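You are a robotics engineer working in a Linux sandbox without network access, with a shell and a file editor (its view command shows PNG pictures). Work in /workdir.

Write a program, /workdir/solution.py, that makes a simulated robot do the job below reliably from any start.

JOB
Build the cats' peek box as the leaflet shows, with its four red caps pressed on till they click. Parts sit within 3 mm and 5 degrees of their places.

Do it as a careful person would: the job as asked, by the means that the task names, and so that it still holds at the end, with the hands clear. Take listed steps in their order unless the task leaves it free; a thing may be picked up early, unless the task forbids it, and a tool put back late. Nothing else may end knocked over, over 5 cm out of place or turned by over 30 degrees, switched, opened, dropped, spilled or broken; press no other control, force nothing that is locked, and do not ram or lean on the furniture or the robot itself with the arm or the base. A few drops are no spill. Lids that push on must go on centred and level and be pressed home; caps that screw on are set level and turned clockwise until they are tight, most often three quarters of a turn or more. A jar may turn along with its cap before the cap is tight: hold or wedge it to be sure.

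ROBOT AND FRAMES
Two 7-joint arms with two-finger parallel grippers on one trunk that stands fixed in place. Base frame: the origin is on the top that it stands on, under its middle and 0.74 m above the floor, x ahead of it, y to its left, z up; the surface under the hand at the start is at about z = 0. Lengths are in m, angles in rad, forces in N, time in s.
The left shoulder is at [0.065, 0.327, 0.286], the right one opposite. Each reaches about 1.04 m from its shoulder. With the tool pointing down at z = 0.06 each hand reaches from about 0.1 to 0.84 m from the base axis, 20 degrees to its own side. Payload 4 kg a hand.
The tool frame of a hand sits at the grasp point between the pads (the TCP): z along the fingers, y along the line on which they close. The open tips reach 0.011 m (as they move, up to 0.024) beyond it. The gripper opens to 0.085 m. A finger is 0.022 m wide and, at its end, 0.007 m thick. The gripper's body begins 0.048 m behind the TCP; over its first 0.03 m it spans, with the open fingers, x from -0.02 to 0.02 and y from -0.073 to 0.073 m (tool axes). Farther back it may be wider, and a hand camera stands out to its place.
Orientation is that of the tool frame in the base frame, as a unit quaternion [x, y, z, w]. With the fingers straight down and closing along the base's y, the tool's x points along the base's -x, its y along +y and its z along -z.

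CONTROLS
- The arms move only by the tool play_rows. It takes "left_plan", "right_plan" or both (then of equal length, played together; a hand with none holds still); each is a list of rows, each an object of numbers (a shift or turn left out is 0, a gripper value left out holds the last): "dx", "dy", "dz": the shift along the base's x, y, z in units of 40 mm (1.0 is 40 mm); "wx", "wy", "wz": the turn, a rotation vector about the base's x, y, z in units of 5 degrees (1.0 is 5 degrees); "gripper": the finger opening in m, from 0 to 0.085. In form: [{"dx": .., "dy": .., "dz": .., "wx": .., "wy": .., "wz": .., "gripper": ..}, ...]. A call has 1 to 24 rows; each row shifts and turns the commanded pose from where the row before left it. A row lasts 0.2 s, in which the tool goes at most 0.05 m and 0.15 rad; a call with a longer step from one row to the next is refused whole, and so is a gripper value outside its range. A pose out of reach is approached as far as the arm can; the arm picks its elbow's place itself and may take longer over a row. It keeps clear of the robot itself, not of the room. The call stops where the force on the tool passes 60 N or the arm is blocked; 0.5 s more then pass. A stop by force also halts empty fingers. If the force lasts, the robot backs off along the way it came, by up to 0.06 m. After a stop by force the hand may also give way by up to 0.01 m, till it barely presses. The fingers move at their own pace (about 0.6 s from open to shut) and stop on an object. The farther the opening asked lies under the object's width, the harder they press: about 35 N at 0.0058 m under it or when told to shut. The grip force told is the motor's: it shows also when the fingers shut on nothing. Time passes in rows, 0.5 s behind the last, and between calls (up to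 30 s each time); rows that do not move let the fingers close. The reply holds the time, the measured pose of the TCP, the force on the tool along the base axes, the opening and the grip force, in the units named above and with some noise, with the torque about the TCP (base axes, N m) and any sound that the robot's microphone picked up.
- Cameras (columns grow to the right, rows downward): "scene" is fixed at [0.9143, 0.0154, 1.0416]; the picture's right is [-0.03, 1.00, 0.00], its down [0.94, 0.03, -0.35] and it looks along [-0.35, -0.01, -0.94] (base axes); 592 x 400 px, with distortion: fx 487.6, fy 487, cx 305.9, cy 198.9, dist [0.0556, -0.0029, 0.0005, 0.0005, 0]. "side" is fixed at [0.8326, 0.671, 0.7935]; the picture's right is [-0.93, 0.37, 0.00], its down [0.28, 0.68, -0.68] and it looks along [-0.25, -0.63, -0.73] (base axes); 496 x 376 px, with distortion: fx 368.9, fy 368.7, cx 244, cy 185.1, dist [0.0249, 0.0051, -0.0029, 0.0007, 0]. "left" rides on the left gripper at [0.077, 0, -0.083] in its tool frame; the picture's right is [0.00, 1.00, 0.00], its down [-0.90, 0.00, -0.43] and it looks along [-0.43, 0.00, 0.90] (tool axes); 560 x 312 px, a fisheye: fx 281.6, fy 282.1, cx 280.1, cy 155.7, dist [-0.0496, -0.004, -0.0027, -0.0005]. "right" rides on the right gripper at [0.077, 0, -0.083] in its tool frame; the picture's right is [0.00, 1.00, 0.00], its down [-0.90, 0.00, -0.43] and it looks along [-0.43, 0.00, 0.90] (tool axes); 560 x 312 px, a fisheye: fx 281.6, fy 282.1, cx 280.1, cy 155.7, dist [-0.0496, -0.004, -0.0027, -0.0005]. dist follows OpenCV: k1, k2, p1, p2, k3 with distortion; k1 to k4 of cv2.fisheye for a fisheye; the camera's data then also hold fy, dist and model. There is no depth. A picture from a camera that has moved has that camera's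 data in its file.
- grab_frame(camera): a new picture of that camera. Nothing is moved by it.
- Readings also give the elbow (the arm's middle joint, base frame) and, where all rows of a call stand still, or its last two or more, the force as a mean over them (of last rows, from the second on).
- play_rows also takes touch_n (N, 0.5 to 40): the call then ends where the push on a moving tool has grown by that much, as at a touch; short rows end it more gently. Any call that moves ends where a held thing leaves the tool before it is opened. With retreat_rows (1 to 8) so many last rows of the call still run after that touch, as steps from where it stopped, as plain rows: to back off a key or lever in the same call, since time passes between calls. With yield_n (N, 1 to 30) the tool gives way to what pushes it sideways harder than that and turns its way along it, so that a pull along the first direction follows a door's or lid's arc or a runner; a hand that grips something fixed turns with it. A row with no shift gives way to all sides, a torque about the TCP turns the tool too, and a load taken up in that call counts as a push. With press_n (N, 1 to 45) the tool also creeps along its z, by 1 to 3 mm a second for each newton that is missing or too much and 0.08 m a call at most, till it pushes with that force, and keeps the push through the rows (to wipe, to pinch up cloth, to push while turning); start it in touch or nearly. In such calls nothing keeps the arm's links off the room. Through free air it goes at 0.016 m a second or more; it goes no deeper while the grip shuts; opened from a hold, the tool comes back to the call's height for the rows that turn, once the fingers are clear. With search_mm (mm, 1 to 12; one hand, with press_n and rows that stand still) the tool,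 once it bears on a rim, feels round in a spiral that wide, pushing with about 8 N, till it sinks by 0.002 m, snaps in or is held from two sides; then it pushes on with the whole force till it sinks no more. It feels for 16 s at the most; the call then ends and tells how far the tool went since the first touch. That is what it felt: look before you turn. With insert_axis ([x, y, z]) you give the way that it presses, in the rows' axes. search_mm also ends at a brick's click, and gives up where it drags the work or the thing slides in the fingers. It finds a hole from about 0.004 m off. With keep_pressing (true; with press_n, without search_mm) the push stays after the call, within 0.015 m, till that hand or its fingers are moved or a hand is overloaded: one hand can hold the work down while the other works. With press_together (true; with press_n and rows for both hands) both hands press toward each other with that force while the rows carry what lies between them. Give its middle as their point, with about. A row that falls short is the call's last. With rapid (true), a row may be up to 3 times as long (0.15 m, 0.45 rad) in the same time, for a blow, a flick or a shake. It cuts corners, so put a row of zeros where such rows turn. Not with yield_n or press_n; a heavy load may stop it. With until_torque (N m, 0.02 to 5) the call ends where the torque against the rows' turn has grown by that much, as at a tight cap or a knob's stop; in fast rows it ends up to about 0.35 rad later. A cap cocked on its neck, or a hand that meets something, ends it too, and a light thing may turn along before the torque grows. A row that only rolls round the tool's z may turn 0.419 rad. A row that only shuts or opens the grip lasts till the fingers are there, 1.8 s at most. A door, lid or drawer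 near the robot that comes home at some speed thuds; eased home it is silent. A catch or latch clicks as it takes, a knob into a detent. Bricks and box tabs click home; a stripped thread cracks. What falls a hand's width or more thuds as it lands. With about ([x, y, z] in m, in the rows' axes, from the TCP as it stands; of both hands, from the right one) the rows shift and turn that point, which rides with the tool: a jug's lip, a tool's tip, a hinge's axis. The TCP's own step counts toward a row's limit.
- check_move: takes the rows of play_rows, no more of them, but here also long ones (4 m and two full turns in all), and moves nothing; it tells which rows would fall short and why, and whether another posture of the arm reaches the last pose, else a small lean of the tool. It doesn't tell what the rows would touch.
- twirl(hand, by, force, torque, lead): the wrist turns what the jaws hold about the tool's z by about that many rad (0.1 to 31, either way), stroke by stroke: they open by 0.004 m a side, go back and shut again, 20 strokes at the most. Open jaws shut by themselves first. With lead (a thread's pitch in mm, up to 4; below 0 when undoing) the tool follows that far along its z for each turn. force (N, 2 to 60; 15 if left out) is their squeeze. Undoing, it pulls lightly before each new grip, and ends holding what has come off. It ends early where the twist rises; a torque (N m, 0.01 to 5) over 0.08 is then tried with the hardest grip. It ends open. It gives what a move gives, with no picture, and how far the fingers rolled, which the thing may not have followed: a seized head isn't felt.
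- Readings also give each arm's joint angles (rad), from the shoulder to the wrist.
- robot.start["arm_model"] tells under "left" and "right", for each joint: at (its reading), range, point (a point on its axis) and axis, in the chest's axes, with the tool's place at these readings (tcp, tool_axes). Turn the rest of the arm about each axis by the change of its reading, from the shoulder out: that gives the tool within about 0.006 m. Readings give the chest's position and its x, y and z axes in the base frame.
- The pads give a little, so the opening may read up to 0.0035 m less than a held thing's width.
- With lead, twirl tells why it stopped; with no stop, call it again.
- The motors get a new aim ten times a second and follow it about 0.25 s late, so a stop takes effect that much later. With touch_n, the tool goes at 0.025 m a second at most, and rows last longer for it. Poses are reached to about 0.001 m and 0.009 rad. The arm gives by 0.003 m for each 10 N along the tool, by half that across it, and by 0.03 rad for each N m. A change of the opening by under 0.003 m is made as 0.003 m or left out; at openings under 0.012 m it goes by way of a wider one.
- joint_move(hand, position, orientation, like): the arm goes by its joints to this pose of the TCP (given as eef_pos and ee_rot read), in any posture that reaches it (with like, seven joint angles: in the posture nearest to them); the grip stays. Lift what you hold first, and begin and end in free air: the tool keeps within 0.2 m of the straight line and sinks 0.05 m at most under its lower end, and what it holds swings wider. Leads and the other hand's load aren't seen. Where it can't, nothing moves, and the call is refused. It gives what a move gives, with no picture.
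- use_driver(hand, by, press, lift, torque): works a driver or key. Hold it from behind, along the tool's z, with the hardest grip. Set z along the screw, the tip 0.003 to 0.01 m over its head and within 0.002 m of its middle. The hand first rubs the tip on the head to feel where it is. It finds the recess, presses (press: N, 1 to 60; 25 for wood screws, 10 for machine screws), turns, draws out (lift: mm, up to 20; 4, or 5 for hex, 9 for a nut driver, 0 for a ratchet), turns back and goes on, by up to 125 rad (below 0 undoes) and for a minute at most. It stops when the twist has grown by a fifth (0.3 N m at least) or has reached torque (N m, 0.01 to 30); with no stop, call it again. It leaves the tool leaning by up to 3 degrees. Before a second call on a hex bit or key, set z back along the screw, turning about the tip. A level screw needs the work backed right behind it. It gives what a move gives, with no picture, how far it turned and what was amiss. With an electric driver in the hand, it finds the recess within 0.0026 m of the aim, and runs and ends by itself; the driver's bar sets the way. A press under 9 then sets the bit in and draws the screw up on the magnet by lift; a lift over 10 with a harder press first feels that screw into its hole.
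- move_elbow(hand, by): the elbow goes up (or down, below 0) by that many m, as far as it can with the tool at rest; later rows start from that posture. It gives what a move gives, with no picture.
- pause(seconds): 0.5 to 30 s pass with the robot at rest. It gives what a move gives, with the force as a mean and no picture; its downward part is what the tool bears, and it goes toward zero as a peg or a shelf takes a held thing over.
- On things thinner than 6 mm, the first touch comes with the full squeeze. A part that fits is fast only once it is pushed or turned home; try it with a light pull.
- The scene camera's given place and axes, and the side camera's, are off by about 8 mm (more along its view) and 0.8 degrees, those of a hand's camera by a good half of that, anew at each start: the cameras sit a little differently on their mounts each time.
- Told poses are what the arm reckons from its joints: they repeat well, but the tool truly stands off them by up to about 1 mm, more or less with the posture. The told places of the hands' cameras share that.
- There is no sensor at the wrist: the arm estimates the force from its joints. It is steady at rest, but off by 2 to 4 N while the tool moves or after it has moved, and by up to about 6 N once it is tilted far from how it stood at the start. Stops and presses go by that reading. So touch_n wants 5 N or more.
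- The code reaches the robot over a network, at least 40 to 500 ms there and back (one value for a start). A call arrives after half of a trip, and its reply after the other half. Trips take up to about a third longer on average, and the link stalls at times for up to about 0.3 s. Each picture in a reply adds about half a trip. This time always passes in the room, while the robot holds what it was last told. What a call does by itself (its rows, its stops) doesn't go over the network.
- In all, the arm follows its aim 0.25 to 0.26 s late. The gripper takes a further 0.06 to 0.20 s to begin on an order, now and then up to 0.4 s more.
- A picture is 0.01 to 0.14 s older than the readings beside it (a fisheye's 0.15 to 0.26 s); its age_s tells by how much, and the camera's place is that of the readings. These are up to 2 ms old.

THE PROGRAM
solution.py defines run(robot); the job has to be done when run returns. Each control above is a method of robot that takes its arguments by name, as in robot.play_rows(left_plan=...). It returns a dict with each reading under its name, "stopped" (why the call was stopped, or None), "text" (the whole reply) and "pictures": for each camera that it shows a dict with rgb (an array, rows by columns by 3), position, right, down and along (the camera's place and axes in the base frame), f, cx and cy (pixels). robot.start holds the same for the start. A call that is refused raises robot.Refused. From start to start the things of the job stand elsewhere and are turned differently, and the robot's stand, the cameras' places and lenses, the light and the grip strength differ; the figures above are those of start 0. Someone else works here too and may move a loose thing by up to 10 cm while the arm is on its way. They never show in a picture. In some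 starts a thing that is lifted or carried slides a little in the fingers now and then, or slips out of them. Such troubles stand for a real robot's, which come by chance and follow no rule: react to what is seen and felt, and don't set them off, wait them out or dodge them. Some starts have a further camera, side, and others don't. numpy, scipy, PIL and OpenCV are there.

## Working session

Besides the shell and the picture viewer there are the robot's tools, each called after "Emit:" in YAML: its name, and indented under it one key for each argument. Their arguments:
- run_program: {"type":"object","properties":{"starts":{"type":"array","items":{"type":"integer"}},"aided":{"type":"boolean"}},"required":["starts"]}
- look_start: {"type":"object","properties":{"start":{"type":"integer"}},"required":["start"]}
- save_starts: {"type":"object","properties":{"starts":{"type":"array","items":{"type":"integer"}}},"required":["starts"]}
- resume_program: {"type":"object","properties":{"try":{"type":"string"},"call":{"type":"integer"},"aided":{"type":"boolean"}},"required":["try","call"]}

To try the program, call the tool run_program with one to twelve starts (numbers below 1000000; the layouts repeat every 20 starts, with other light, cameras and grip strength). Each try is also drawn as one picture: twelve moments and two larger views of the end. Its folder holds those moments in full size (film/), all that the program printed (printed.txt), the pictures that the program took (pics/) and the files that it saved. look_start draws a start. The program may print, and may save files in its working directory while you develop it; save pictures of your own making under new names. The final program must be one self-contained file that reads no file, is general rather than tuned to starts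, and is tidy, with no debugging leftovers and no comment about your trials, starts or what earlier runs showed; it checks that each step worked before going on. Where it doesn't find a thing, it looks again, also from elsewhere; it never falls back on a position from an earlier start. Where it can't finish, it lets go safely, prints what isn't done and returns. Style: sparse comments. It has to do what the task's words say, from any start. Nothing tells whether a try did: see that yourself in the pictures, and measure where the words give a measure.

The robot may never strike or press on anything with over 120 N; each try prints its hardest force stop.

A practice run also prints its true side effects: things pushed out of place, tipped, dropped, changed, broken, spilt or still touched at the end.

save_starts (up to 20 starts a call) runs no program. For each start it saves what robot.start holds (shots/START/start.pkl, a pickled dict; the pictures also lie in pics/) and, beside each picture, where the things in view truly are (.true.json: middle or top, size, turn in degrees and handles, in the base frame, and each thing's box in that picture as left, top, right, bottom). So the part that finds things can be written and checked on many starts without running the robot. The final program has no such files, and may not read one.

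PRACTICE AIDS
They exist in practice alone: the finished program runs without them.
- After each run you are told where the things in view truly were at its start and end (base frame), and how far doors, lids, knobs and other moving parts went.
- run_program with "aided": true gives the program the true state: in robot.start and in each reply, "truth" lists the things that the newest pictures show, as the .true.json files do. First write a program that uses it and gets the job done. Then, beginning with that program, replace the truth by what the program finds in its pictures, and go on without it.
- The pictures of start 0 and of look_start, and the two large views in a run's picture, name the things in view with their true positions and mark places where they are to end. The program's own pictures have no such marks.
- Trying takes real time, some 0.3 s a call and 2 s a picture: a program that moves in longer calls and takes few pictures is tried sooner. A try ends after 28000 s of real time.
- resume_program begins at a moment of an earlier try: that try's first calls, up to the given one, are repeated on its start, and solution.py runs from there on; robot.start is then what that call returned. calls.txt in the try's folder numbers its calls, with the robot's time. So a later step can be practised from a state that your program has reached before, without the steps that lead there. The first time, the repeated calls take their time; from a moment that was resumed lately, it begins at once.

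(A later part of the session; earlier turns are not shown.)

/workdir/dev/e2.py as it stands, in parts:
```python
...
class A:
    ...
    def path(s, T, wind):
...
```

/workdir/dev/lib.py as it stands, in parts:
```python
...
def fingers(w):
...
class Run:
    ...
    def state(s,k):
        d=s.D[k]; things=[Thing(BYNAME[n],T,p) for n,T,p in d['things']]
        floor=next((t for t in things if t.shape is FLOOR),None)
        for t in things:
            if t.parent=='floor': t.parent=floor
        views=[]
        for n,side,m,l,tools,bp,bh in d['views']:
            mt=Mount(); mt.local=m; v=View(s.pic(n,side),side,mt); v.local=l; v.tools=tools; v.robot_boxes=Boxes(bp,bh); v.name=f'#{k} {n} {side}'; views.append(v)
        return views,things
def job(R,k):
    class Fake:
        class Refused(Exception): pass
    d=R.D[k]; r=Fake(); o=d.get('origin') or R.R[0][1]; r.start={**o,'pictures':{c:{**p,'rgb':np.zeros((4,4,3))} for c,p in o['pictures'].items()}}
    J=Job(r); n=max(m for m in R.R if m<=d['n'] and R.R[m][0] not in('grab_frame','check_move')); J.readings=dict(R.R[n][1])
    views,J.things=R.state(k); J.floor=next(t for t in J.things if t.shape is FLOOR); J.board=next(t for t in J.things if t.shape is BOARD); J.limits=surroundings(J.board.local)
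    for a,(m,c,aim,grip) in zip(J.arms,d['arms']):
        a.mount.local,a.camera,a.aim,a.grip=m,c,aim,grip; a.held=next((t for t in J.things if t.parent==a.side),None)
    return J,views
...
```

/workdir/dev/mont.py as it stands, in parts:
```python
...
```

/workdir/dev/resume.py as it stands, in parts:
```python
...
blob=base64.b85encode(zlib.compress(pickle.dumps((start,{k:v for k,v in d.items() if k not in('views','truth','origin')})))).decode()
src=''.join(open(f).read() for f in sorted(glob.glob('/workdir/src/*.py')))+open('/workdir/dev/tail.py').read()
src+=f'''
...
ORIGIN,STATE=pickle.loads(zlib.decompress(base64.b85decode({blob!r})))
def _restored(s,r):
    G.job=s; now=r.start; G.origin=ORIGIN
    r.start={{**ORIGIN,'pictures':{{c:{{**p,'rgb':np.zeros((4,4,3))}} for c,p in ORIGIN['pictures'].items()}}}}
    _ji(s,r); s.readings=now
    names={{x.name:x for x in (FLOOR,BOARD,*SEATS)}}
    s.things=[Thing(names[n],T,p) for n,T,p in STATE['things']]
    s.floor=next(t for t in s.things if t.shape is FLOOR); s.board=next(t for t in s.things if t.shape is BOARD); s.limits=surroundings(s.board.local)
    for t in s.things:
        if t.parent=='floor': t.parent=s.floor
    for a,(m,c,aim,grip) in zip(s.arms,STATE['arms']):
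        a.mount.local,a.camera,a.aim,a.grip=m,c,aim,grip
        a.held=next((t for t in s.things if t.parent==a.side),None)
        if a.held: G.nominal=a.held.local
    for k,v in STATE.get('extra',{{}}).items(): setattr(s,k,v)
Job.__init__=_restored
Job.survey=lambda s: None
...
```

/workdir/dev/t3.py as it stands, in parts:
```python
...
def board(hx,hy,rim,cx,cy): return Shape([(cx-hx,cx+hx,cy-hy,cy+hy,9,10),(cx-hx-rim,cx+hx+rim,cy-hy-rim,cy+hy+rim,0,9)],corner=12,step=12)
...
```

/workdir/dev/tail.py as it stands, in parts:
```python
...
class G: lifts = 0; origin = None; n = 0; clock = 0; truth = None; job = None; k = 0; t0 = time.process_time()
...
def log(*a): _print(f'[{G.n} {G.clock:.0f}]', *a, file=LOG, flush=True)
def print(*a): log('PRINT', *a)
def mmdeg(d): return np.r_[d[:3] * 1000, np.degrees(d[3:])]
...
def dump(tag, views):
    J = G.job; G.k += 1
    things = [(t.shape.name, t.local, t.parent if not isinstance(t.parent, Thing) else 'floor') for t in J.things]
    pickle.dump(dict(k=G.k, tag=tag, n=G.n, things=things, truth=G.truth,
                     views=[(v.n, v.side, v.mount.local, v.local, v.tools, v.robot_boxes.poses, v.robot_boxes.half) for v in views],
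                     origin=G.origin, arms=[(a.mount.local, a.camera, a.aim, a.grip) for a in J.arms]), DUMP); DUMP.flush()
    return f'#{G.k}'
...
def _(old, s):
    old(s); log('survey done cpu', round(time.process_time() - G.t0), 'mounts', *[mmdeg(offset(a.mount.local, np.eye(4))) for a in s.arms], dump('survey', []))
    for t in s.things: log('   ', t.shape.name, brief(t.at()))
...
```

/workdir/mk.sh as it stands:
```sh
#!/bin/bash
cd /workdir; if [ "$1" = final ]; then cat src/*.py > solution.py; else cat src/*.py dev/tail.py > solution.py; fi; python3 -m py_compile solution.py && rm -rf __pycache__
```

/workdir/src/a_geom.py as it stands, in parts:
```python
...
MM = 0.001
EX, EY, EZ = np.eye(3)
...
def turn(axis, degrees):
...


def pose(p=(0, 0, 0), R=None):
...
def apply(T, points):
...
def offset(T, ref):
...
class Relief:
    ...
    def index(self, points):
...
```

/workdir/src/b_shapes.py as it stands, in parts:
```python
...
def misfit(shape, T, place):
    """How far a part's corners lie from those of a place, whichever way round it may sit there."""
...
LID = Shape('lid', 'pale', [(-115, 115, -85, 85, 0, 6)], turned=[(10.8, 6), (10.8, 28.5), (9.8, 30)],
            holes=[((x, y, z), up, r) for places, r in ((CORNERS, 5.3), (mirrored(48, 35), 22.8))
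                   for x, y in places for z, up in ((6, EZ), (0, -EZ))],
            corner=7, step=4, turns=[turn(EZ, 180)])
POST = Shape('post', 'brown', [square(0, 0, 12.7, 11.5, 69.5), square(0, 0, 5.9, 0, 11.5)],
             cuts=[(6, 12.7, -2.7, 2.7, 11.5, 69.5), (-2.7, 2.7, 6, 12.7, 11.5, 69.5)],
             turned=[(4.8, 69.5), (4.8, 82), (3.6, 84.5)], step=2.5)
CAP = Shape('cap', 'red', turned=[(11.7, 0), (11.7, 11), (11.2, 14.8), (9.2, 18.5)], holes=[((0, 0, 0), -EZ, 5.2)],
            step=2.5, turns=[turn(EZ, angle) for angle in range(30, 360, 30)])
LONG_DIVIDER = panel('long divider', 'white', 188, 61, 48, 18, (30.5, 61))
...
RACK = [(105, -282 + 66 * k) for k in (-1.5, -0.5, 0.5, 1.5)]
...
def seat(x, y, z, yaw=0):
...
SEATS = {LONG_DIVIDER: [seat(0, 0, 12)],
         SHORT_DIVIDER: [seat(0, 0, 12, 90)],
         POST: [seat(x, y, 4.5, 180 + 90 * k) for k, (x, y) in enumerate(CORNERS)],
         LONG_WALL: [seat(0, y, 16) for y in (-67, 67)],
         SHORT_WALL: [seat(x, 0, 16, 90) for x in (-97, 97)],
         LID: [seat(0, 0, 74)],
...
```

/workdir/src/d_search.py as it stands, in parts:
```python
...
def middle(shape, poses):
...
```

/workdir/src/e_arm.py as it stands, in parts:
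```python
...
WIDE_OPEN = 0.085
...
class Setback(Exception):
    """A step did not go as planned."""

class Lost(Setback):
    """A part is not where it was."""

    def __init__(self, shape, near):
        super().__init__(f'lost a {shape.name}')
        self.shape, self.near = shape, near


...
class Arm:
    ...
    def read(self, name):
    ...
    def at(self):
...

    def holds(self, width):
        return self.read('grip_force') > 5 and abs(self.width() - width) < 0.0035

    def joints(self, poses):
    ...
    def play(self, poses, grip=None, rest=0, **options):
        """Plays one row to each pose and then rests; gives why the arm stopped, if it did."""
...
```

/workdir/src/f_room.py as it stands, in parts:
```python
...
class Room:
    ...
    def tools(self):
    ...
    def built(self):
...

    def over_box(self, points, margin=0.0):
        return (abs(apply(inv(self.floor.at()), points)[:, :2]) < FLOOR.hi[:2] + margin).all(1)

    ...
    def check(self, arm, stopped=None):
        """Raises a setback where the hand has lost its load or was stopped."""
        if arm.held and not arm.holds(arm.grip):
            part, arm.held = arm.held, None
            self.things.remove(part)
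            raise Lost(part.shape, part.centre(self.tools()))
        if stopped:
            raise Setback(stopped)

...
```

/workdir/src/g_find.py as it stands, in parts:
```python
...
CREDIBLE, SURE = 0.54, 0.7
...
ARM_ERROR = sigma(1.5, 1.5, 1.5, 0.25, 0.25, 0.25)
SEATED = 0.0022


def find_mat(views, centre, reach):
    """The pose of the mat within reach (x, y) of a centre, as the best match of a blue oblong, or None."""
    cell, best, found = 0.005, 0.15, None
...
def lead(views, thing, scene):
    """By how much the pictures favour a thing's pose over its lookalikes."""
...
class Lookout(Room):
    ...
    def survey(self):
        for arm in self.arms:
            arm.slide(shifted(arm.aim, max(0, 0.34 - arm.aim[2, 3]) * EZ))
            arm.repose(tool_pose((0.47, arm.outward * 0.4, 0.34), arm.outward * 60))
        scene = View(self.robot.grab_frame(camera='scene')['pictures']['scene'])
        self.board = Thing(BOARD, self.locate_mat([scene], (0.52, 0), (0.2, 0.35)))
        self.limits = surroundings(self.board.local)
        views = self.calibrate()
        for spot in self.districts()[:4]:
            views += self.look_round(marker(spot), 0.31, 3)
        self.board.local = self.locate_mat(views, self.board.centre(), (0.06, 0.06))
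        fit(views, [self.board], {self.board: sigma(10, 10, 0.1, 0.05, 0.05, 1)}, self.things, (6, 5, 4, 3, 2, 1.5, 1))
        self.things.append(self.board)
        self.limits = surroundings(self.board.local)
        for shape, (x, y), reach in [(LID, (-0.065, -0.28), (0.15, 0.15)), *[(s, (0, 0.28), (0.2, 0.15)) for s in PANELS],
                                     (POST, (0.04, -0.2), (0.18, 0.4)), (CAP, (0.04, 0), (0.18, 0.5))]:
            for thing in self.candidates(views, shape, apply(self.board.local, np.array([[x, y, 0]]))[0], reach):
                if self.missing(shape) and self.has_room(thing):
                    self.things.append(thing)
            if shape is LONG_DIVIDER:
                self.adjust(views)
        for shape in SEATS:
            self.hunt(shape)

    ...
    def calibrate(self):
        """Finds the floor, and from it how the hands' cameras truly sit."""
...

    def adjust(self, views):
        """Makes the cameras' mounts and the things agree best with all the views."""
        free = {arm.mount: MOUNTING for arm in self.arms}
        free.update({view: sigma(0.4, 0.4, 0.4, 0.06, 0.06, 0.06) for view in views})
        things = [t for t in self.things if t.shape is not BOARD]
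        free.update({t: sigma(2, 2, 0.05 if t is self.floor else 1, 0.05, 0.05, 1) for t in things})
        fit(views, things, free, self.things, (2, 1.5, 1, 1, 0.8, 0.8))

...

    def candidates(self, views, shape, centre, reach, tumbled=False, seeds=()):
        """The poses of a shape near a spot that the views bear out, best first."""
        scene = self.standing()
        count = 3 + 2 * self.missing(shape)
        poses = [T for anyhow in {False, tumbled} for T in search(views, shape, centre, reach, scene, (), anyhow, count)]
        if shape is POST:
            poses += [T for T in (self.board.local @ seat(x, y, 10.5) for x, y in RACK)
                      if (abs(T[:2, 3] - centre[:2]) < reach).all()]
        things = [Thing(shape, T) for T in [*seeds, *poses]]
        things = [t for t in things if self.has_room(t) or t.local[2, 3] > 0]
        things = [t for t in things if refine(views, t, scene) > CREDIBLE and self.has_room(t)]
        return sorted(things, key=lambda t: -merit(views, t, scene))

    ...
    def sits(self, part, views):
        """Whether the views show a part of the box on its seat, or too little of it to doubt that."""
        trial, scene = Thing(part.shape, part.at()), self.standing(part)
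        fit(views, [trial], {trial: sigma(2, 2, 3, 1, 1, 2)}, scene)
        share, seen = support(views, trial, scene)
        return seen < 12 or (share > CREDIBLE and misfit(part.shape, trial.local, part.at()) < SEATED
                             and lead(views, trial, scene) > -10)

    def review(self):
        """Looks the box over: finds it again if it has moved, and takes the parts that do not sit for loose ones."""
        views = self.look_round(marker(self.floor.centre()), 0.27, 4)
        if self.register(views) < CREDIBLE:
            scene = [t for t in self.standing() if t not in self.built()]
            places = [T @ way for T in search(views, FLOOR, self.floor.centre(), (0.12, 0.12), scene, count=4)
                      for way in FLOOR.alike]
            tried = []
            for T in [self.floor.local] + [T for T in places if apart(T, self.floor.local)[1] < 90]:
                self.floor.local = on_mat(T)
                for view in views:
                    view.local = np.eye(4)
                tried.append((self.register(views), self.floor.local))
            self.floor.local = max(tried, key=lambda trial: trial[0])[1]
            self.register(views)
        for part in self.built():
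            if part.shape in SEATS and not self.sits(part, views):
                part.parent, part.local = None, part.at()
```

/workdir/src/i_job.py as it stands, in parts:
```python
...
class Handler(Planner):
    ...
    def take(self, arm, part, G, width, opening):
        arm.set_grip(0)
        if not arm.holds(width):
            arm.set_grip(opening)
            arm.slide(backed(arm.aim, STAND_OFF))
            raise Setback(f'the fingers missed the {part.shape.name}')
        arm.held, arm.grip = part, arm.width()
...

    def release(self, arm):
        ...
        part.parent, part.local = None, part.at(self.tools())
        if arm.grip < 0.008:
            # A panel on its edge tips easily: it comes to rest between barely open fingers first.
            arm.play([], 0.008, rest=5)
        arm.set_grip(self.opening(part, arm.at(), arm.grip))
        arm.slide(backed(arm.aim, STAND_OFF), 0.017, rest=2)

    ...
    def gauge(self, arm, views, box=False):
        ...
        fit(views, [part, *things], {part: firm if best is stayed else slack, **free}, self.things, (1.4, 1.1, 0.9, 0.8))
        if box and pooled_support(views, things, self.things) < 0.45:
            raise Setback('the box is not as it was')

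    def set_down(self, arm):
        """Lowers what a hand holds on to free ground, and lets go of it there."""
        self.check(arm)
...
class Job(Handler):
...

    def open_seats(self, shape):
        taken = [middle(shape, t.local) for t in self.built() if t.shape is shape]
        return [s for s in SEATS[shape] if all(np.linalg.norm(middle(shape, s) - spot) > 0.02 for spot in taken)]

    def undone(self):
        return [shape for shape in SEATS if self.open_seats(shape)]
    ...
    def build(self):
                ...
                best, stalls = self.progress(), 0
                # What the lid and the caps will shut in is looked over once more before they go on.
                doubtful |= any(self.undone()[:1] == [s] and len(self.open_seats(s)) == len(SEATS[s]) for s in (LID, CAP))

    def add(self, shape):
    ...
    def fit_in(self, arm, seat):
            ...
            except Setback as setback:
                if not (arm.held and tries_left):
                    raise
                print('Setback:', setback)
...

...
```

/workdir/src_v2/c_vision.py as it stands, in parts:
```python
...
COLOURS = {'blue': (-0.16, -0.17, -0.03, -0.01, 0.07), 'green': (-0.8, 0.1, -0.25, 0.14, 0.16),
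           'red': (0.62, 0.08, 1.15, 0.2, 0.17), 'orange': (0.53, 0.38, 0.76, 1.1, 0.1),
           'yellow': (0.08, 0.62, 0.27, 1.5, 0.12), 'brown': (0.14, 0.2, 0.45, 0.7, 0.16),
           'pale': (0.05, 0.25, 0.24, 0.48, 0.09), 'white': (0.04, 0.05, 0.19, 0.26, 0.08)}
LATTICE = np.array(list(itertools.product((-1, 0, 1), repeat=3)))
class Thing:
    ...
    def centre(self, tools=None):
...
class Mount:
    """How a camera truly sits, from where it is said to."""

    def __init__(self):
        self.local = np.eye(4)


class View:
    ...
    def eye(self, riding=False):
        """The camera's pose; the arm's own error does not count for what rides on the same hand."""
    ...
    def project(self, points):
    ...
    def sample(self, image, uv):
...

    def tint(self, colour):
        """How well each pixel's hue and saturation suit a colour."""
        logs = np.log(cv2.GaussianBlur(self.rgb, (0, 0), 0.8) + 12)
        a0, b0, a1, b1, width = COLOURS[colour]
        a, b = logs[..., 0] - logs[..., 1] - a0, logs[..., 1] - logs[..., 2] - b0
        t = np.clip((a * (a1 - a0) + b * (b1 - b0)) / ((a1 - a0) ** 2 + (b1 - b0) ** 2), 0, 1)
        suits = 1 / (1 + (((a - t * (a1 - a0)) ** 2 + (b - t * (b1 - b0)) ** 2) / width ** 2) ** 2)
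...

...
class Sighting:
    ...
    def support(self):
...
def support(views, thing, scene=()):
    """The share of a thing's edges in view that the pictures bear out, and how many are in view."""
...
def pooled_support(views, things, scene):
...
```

```bash
cd /workdir && python3 - <<'EOF'
def sub(p,a,b):
    s=open(p).read(); assert s.count(a)==1,(p,a,s.count(a)); open(p,'w').write(s.replace(a,b))
V='src/c_vision.py'
sub(V,'''    """How a camera truly sits, from where it is said to."""

    def __init__(self):
        self.local = np.eye(4)
''','''    """How a camera truly sits, from where it is said to, and its colour cast."""

    def __init__(self):
        self.local, self.cast = np.eye(4), np.zeros(2, np.float32)
''')
sub(V,'''    def tint(self, colour):
        """How well each pixel's hue and saturation suit a colour."""
        logs = np.log(cv2.GaussianBlur(self.rgb, (0, 0), 0.8) + 12)
        a0, b0, a1, b1, width = COLOURS[colour]
        a, b = logs[..., 0] - logs[..., 1] - a0, logs[..., 1] - logs[..., 2] - b0
''','''    def logs(self):
        return np.log(cv2.GaussianBlur(self.rgb, (0, 0), 0.8) + 12)

    def chroma(self, points):
        return -np.diff(self.sample(self.logs(), self.project(points)))

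    def tint(self, colour):
        """How well each pixel's hue and saturation suit a colour."""
        logs, (a0, b0, a1, b1, width) = self.logs(), COLOURS[colour]
        a, b = np.moveaxis(-np.diff(logs) - self.mount.cast - np.float32([a0, b0]), -1, 0)
''')
sub(V,"'white': (0.04, 0.05, 0.19, 0.26, 0.08)}","'white': (0.04, 0.06, 0.16, 0.26, 0.075)}")
F='src/g_find.py'
sub(F,'''SEATED = 0.0022
''','''SEATED = 0.0022
# Spots on the floor's top and on the mat beside it, with their chroma under a neutral light.
SWATCHES = [(np.array([(x, y, z) for x in range(-70, 71, 20) for y in ys]) * MM, chroma)
            for ys, z, chroma in (((-45, -20, 20, 45), 16, (0.13, 0.37)), ((-110, 110), 0, (-0.075, -0.065)))]
''')
sub(F,'''        views = self.calibrate()
''','''        views = self.calibrate()
        self.balance(views)
''')
sub(F,'''    def adjust(self, views):''','''    def balance(self, views):
        for arm in self.arms:
            casts = [np.median(np.concatenate([view.chroma(apply(self.floor.local, spots)) for view in views
                                               if view.side == arm.side]), 0) - chroma for spots, chroma in SWATCHES]
            arm.mount.cast = np.float32(np.clip(np.mean(casts, 0), -0.2, 0.2))

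    def adjust(self, views):''')
sub(F,'''        if shape is POST:
            poses += [T for T in (self.board.local @ seat(x, y, 10.5) for x, y in RACK)
                      if (abs(T[:2, 3] - centre[:2]) < reach).all()]
''','''        poses += [T for T in self.haunts(shape) if (abs(T[:2, 3] - centre[:2]) < reach).all()]
''')
sub(F,'''    def candidates(self, views,''','''    def haunts(self, shape):
        """Likely poses in which a part is hard to make out by its colour: in the rack, or in the box."""
        poses = [self.floor.at() @ seat for seat in self.open_seats(shape)]
        if shape is LONG_DIVIDER:
            poses += [T @ pose((0, 0, 0.6 * MM), turn(EX, lean)) for T in poses for lean in (-15, 15)]
        return poses + [self.board.local @ seat(x, y, 10.5) for x, y in RACK if shape is POST]

    def candidates(self, views,''')
sub(F,'''        return seen < 12 or (share > CREDIBLE and misfit(part.shape, trial.local, part.at()) < SEATED
                             and lead(views, trial, scene) > -10)
''','''        return ((share - CREDIBLE) * seen > -5 and lead(views, trial, scene) > -10
                and misfit(part.shape, trial.local, part.at()) < SEATED + 0.04 / (seen + 1))
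''')
sub(F,'''        for part in self.built():
            if part.shape in SEATS and not self.sits(part, views):
                part.parent, part.local = None, part.at()
''','''        for shape in reversed(SEATS):
            for part in self.built():
                if part.shape is shape and not self.sits(part, views):
                    part.parent, part.local = None, part.at()
            if shape is LID and not self.open_seats(LID):
                break
''')
J='src/i_job.py'
osx='''    def open_seats(self, shape):
        taken = [middle(shape, t.local) for t in self.built() if t.shape is shape]
        return [s for s in SEATS[shape] if all(np.linalg.norm(middle(shape, s) - spot) > 0.02 for spot in taken)]

'''
sub(J,osx,'')
R='src/f_room.py'
sub(R,'    def over_box(self',osx+'    def over_box(self')
sub(J,'''                # What the lid and the caps will shut in is looked over once more before they go on.
                doubtful |= any(self.undone()[:1] == [s] and len(self.open_seats(s)) == len(SEATS[s]) for s in (LID, CAP))
''','''                # What the lid will shut in is looked over once more before it goes on.
                doubtful |= self.undone()[:1] == [LID]
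''')
sub(J,'''        if arm.grip < 0.008:
            # A panel on its edge tips easily: it comes to rest between barely open fingers first.
            arm.play([], 0.008, rest=5)
''','''        if part.shape is LONG_DIVIDER and arm.grip < 0.008:
            # Nothing holds it upright yet: its rocking has to die down between barely open fingers.
            arm.play([], 0.008, rest=44)
''')
sub(J,'''        if box and pooled_support(views, things, self.things) < 0.45:
            raise Setback('the box is not as it was')
''','''        if box and pooled_support(views, things, self.things) < 0.45:
            raise Setback('the box is not as it was')
        if support(views, part, scene)[0] < 0.48:
            raise BadHold(f'the {part.shape.name} is not to be made out in the hand')
''')
sub(J,'''                if not (arm.held and tries_left):
''','''                if isinstance(setback, (Lost, BadHold)) or not tries_left:
''')
A='src/e_arm.py'
sub(A,'''class Lost(Setback):''','''class BadHold(Setback):
    """A part has shifted in the fingers so that it has to be taken anew."""


class Lost(Setback):''')
sub(A,'''    def holds(self, width):
        return self.read('grip_force') > 5 and abs(self.width() - width) < 0.0035
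''','''    def holds(self, width, within=0.0016):
        return self.read('grip_force') > 5 and self.width() > 0.002 and abs(self.width() - width) < within
''')
sub(J,'if not arm.holds(width):','if not arm.holds(width, 0.0035):')
sub(R,'''        if arm.held and not arm.holds(arm.grip):
            part, arm.held = arm.held, None
            self.things.remove(part)
            raise Lost(part.shape, part.centre(self.tools()))
''','''        if arm.held and not arm.holds(arm.grip, WIDE_OPEN):
            part, arm.held = arm.held, None
            self.things.remove(part)
            raise Lost(part.shape, part.centre(self.tools()))
        if arm.held and not arm.holds(arm.grip):
            arm.grip = arm.width()
            raise BadHold(f'the {arm.held.shape.name} has shifted in the hand')
''')
EOF
python3 - <<'EOF'
exec(open('/workdir/dev/lib.py').read())
# variation of the width while holding
for d in sorted(glob.glob('/workdir/runs/01[56]_*')):
    R=Run(os.path.basename(d)); out=[]
    for side in('left','right'):
        w0=None
        for n in sorted(R.R):
            nm,r=R.R[n]
            if side+'_grip_width' not in r: continue
            w,f=r[side+'_grip_width'],r[side+'_grip_force']
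            if f>5 and w>.002:
                if w0 is None: w0=w; ws=[]
                ws.append(w-w0)
            elif w0 is not None:
                m=max(ws,key=abs)
                if abs(m)>.0007: out.append((n,w0,round(m*1000,1)))
                w0=None
    print(d[-3:],out)
EOF
```

```text
220 []
221 []
222 []
225 []
229 []
236 []
242 []
243 []
244 []
246 []
251 [(654, 0.0227, -3.2)]
253 []
255 []
256 []
```

```bash
cd /workdir && python3 - <<'EOF'
def sub(p,a,b):
    s=open(p).read(); assert s.count(a)==1,(p,a,s.count(a)); open(p,'w').write(s.replace(a,b))
sub('dev/tail.py',"origin=G.origin,","origin=G.origin, casts={a.side: a.mount.cast for a in J.arms}, clicked=[J.things.index(t) for t in J.clicked if t in J.things],")
sub('dev/tail.py',"*[mmdeg(offset(a.mount.local, np.eye(4))) for a in s.arms],","*[mmdeg(offset(a.mount.local, np.eye(4))) for a in s.arms], 'casts', *[a.mount.cast for a in s.arms],")
sub('dev/lib.py',"mt=Mount(); mt.local=m;","mt=Mount(); mt.local=m; mt.cast=d.get('casts',{}).get(side,mt.cast);")
sub('dev/lib.py',"a.mount.local,a.camera,a.aim,a.grip=m,c,aim,grip;","a.mount.local,a.camera,a.aim,a.grip=m,c,aim,grip; a.mount.cast=d.get('casts',{}).get(a.side,a.mount.cast);")
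sub('dev/resume.py',"        a.mount.local,a.camera,a.aim,a.grip=m,c,aim,grip\n","        a.mount.local,a.camera,a.aim,a.grip=m,c,aim,grip; a.mount.cast=STATE.get('casts',{{}}).get(a.side,a.mount.cast)\n")
sub('dev/resume.py',"    for k,v in STATE.get('extra',{{}}).items(): setattr(s,k,v)\n","    s.clicked={{s.things[i] for i in STATE.get('clicked',[])}}\n")
EOF
awk '/survey done/{f=1} {print} /PLAN/{exit}' runs/016_start242/log.txt | cut -c1-200
```

```text
[2 4]     joint_move
[4 8]     joint_move
[36 80] adjust [0.92 0.87 0.76 0.92 0.89 0.86 0.93 0.91] #1
[78 171] cand lid [((0.76), [466, -204, 32])] #2
[78 171] cand long wall [((0.62), [454, 356, 39]), ((0.62), [404, 357, 39])] #3
[78 171] cand short wall [((0.65), [505, 355, 39]), ((0.63), [554, 355, 40])] #4
[78 171] cand short divider [((0.63), [604, 356, 42])] #5
[78 171] cand long divider [((0.6), [654, 355, 41])] #6
[78 171] adjust [0.92 0.87 0.76 0.92 0.89 0.86 0.92 0.91] #7
[78 171] cand post [((0.69), [635, -106, 53]), ((0.64), [636, -238, 52]), ((0.65), [635, -172, 52]), ((0.66), [636, -304, 52])] #8
[78 171] cand cap [((0.81), [648, 51, 19]), ((0.8), [648, 111, 19])] #9
[78 171] == hunt cap #10
[92 232] cand cap [] #11
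[106 269] cand cap [((0.63), [711, -124, 13]), ((0.6), [711, -124, 14])] #12
[113 291] cand cap [((0.66), [711, -124, 13]), ((0.65), [712, -124, 13])] #13
[113 291] inspect cap True +2 0.64 11 [ 707 -123    5] z[ 0.5  -0.04  0.87] yaw119 true[-0.3 -0.3  2.1] yaw-93.0 tilt33 #14
[128 331] cand cap [] #15
[143 366] cand cap [((0.64), [711, 344, 13])] #16
[149 382] cand cap [((0.69), [711, 344, 14]), ((0.69), [711, 344, 14])] #17
[149 382] inspect cap True +2 0.67 41 [706 344   6] z[ 0.5  -0.01  0.87] yaw-17 true[ 1.2 -0.7  0.2] yaw132.0 tilt30 #18
[149 382] survey done cpu 102 mounts [-1.51 -3.57  3.83 -0.15  0.23  0.03] [-0.49 -3.42 -4.88 -0.32  0.38 -0.69] #19
[149 382]     floor [500  80  10] z[ 0. -0.  1.] yaw90
[149 382]     mat [530  77   0] z[ 0. -0.  1.] yaw0
[149 382]     lid [ 466 -204   18] z[-0. -0.  1.] yaw90
[149 382]     long wall [454 355  68] z[ 0. -0. -1.] yaw-90
[149 382]     long wall [404 355  68] z[-0. -0. -1.] yaw90
[149 382]     short wall [504 355  11] z[-0.  0.  1.] yaw-90
[149 382]     short wall [554 355  11] z[0. 0. 1.] yaw-90
[149 382]     short divider [604 356  11] z[0. 0. 1.] yaw90
[149 382]     long divider [654 356  10] z[-0.  0.  1.] yaw-90
[149 382]     post [ 635 -106   10] z[-0.  0.  1.] yaw-180
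[149 382]     post [ 636 -238   10] z[-0. -0.  1.] yaw90
[149 382]     post [ 635 -172   10] z[-0.  0.  1.] yaw-0
[149 382]     post [ 636 -304   10] z[-0. -0.  1.] yaw-179
[149 382]     cap [648  51  10] z[-0. -0.  1.] yaw-171
[149 382]     cap [648 111  10] z[-0. -0.  1.] yaw75
[149 382]     cap [ 707 -123    5] z[ 0.5  -0.04  0.87] yaw119
[149 382]     cap [706 344   6] z[ 0.5  -0.01  0.87] yaw-17
[149 382] == add long divider #20
[155 398] inspect long divider True +2 0.79 14 [654 356  10] z[ 0. -0.  1.] yaw-90 true[ 0.9 -0.6 -0.4] yaw90.0 tilt0 #21
[155 398] PLAN long divider 0.0 [654 356  10] z[ 0. -0.  1.] yaw-90 seat [ 0.  0. 12.] left [-20   0  67] z[ 0.  0. -1.] yaw180 lean 0 0 cpu 0.6 #22
```

```bash
cd /workdir && ./mk.sh
```

```text
(no output)
```

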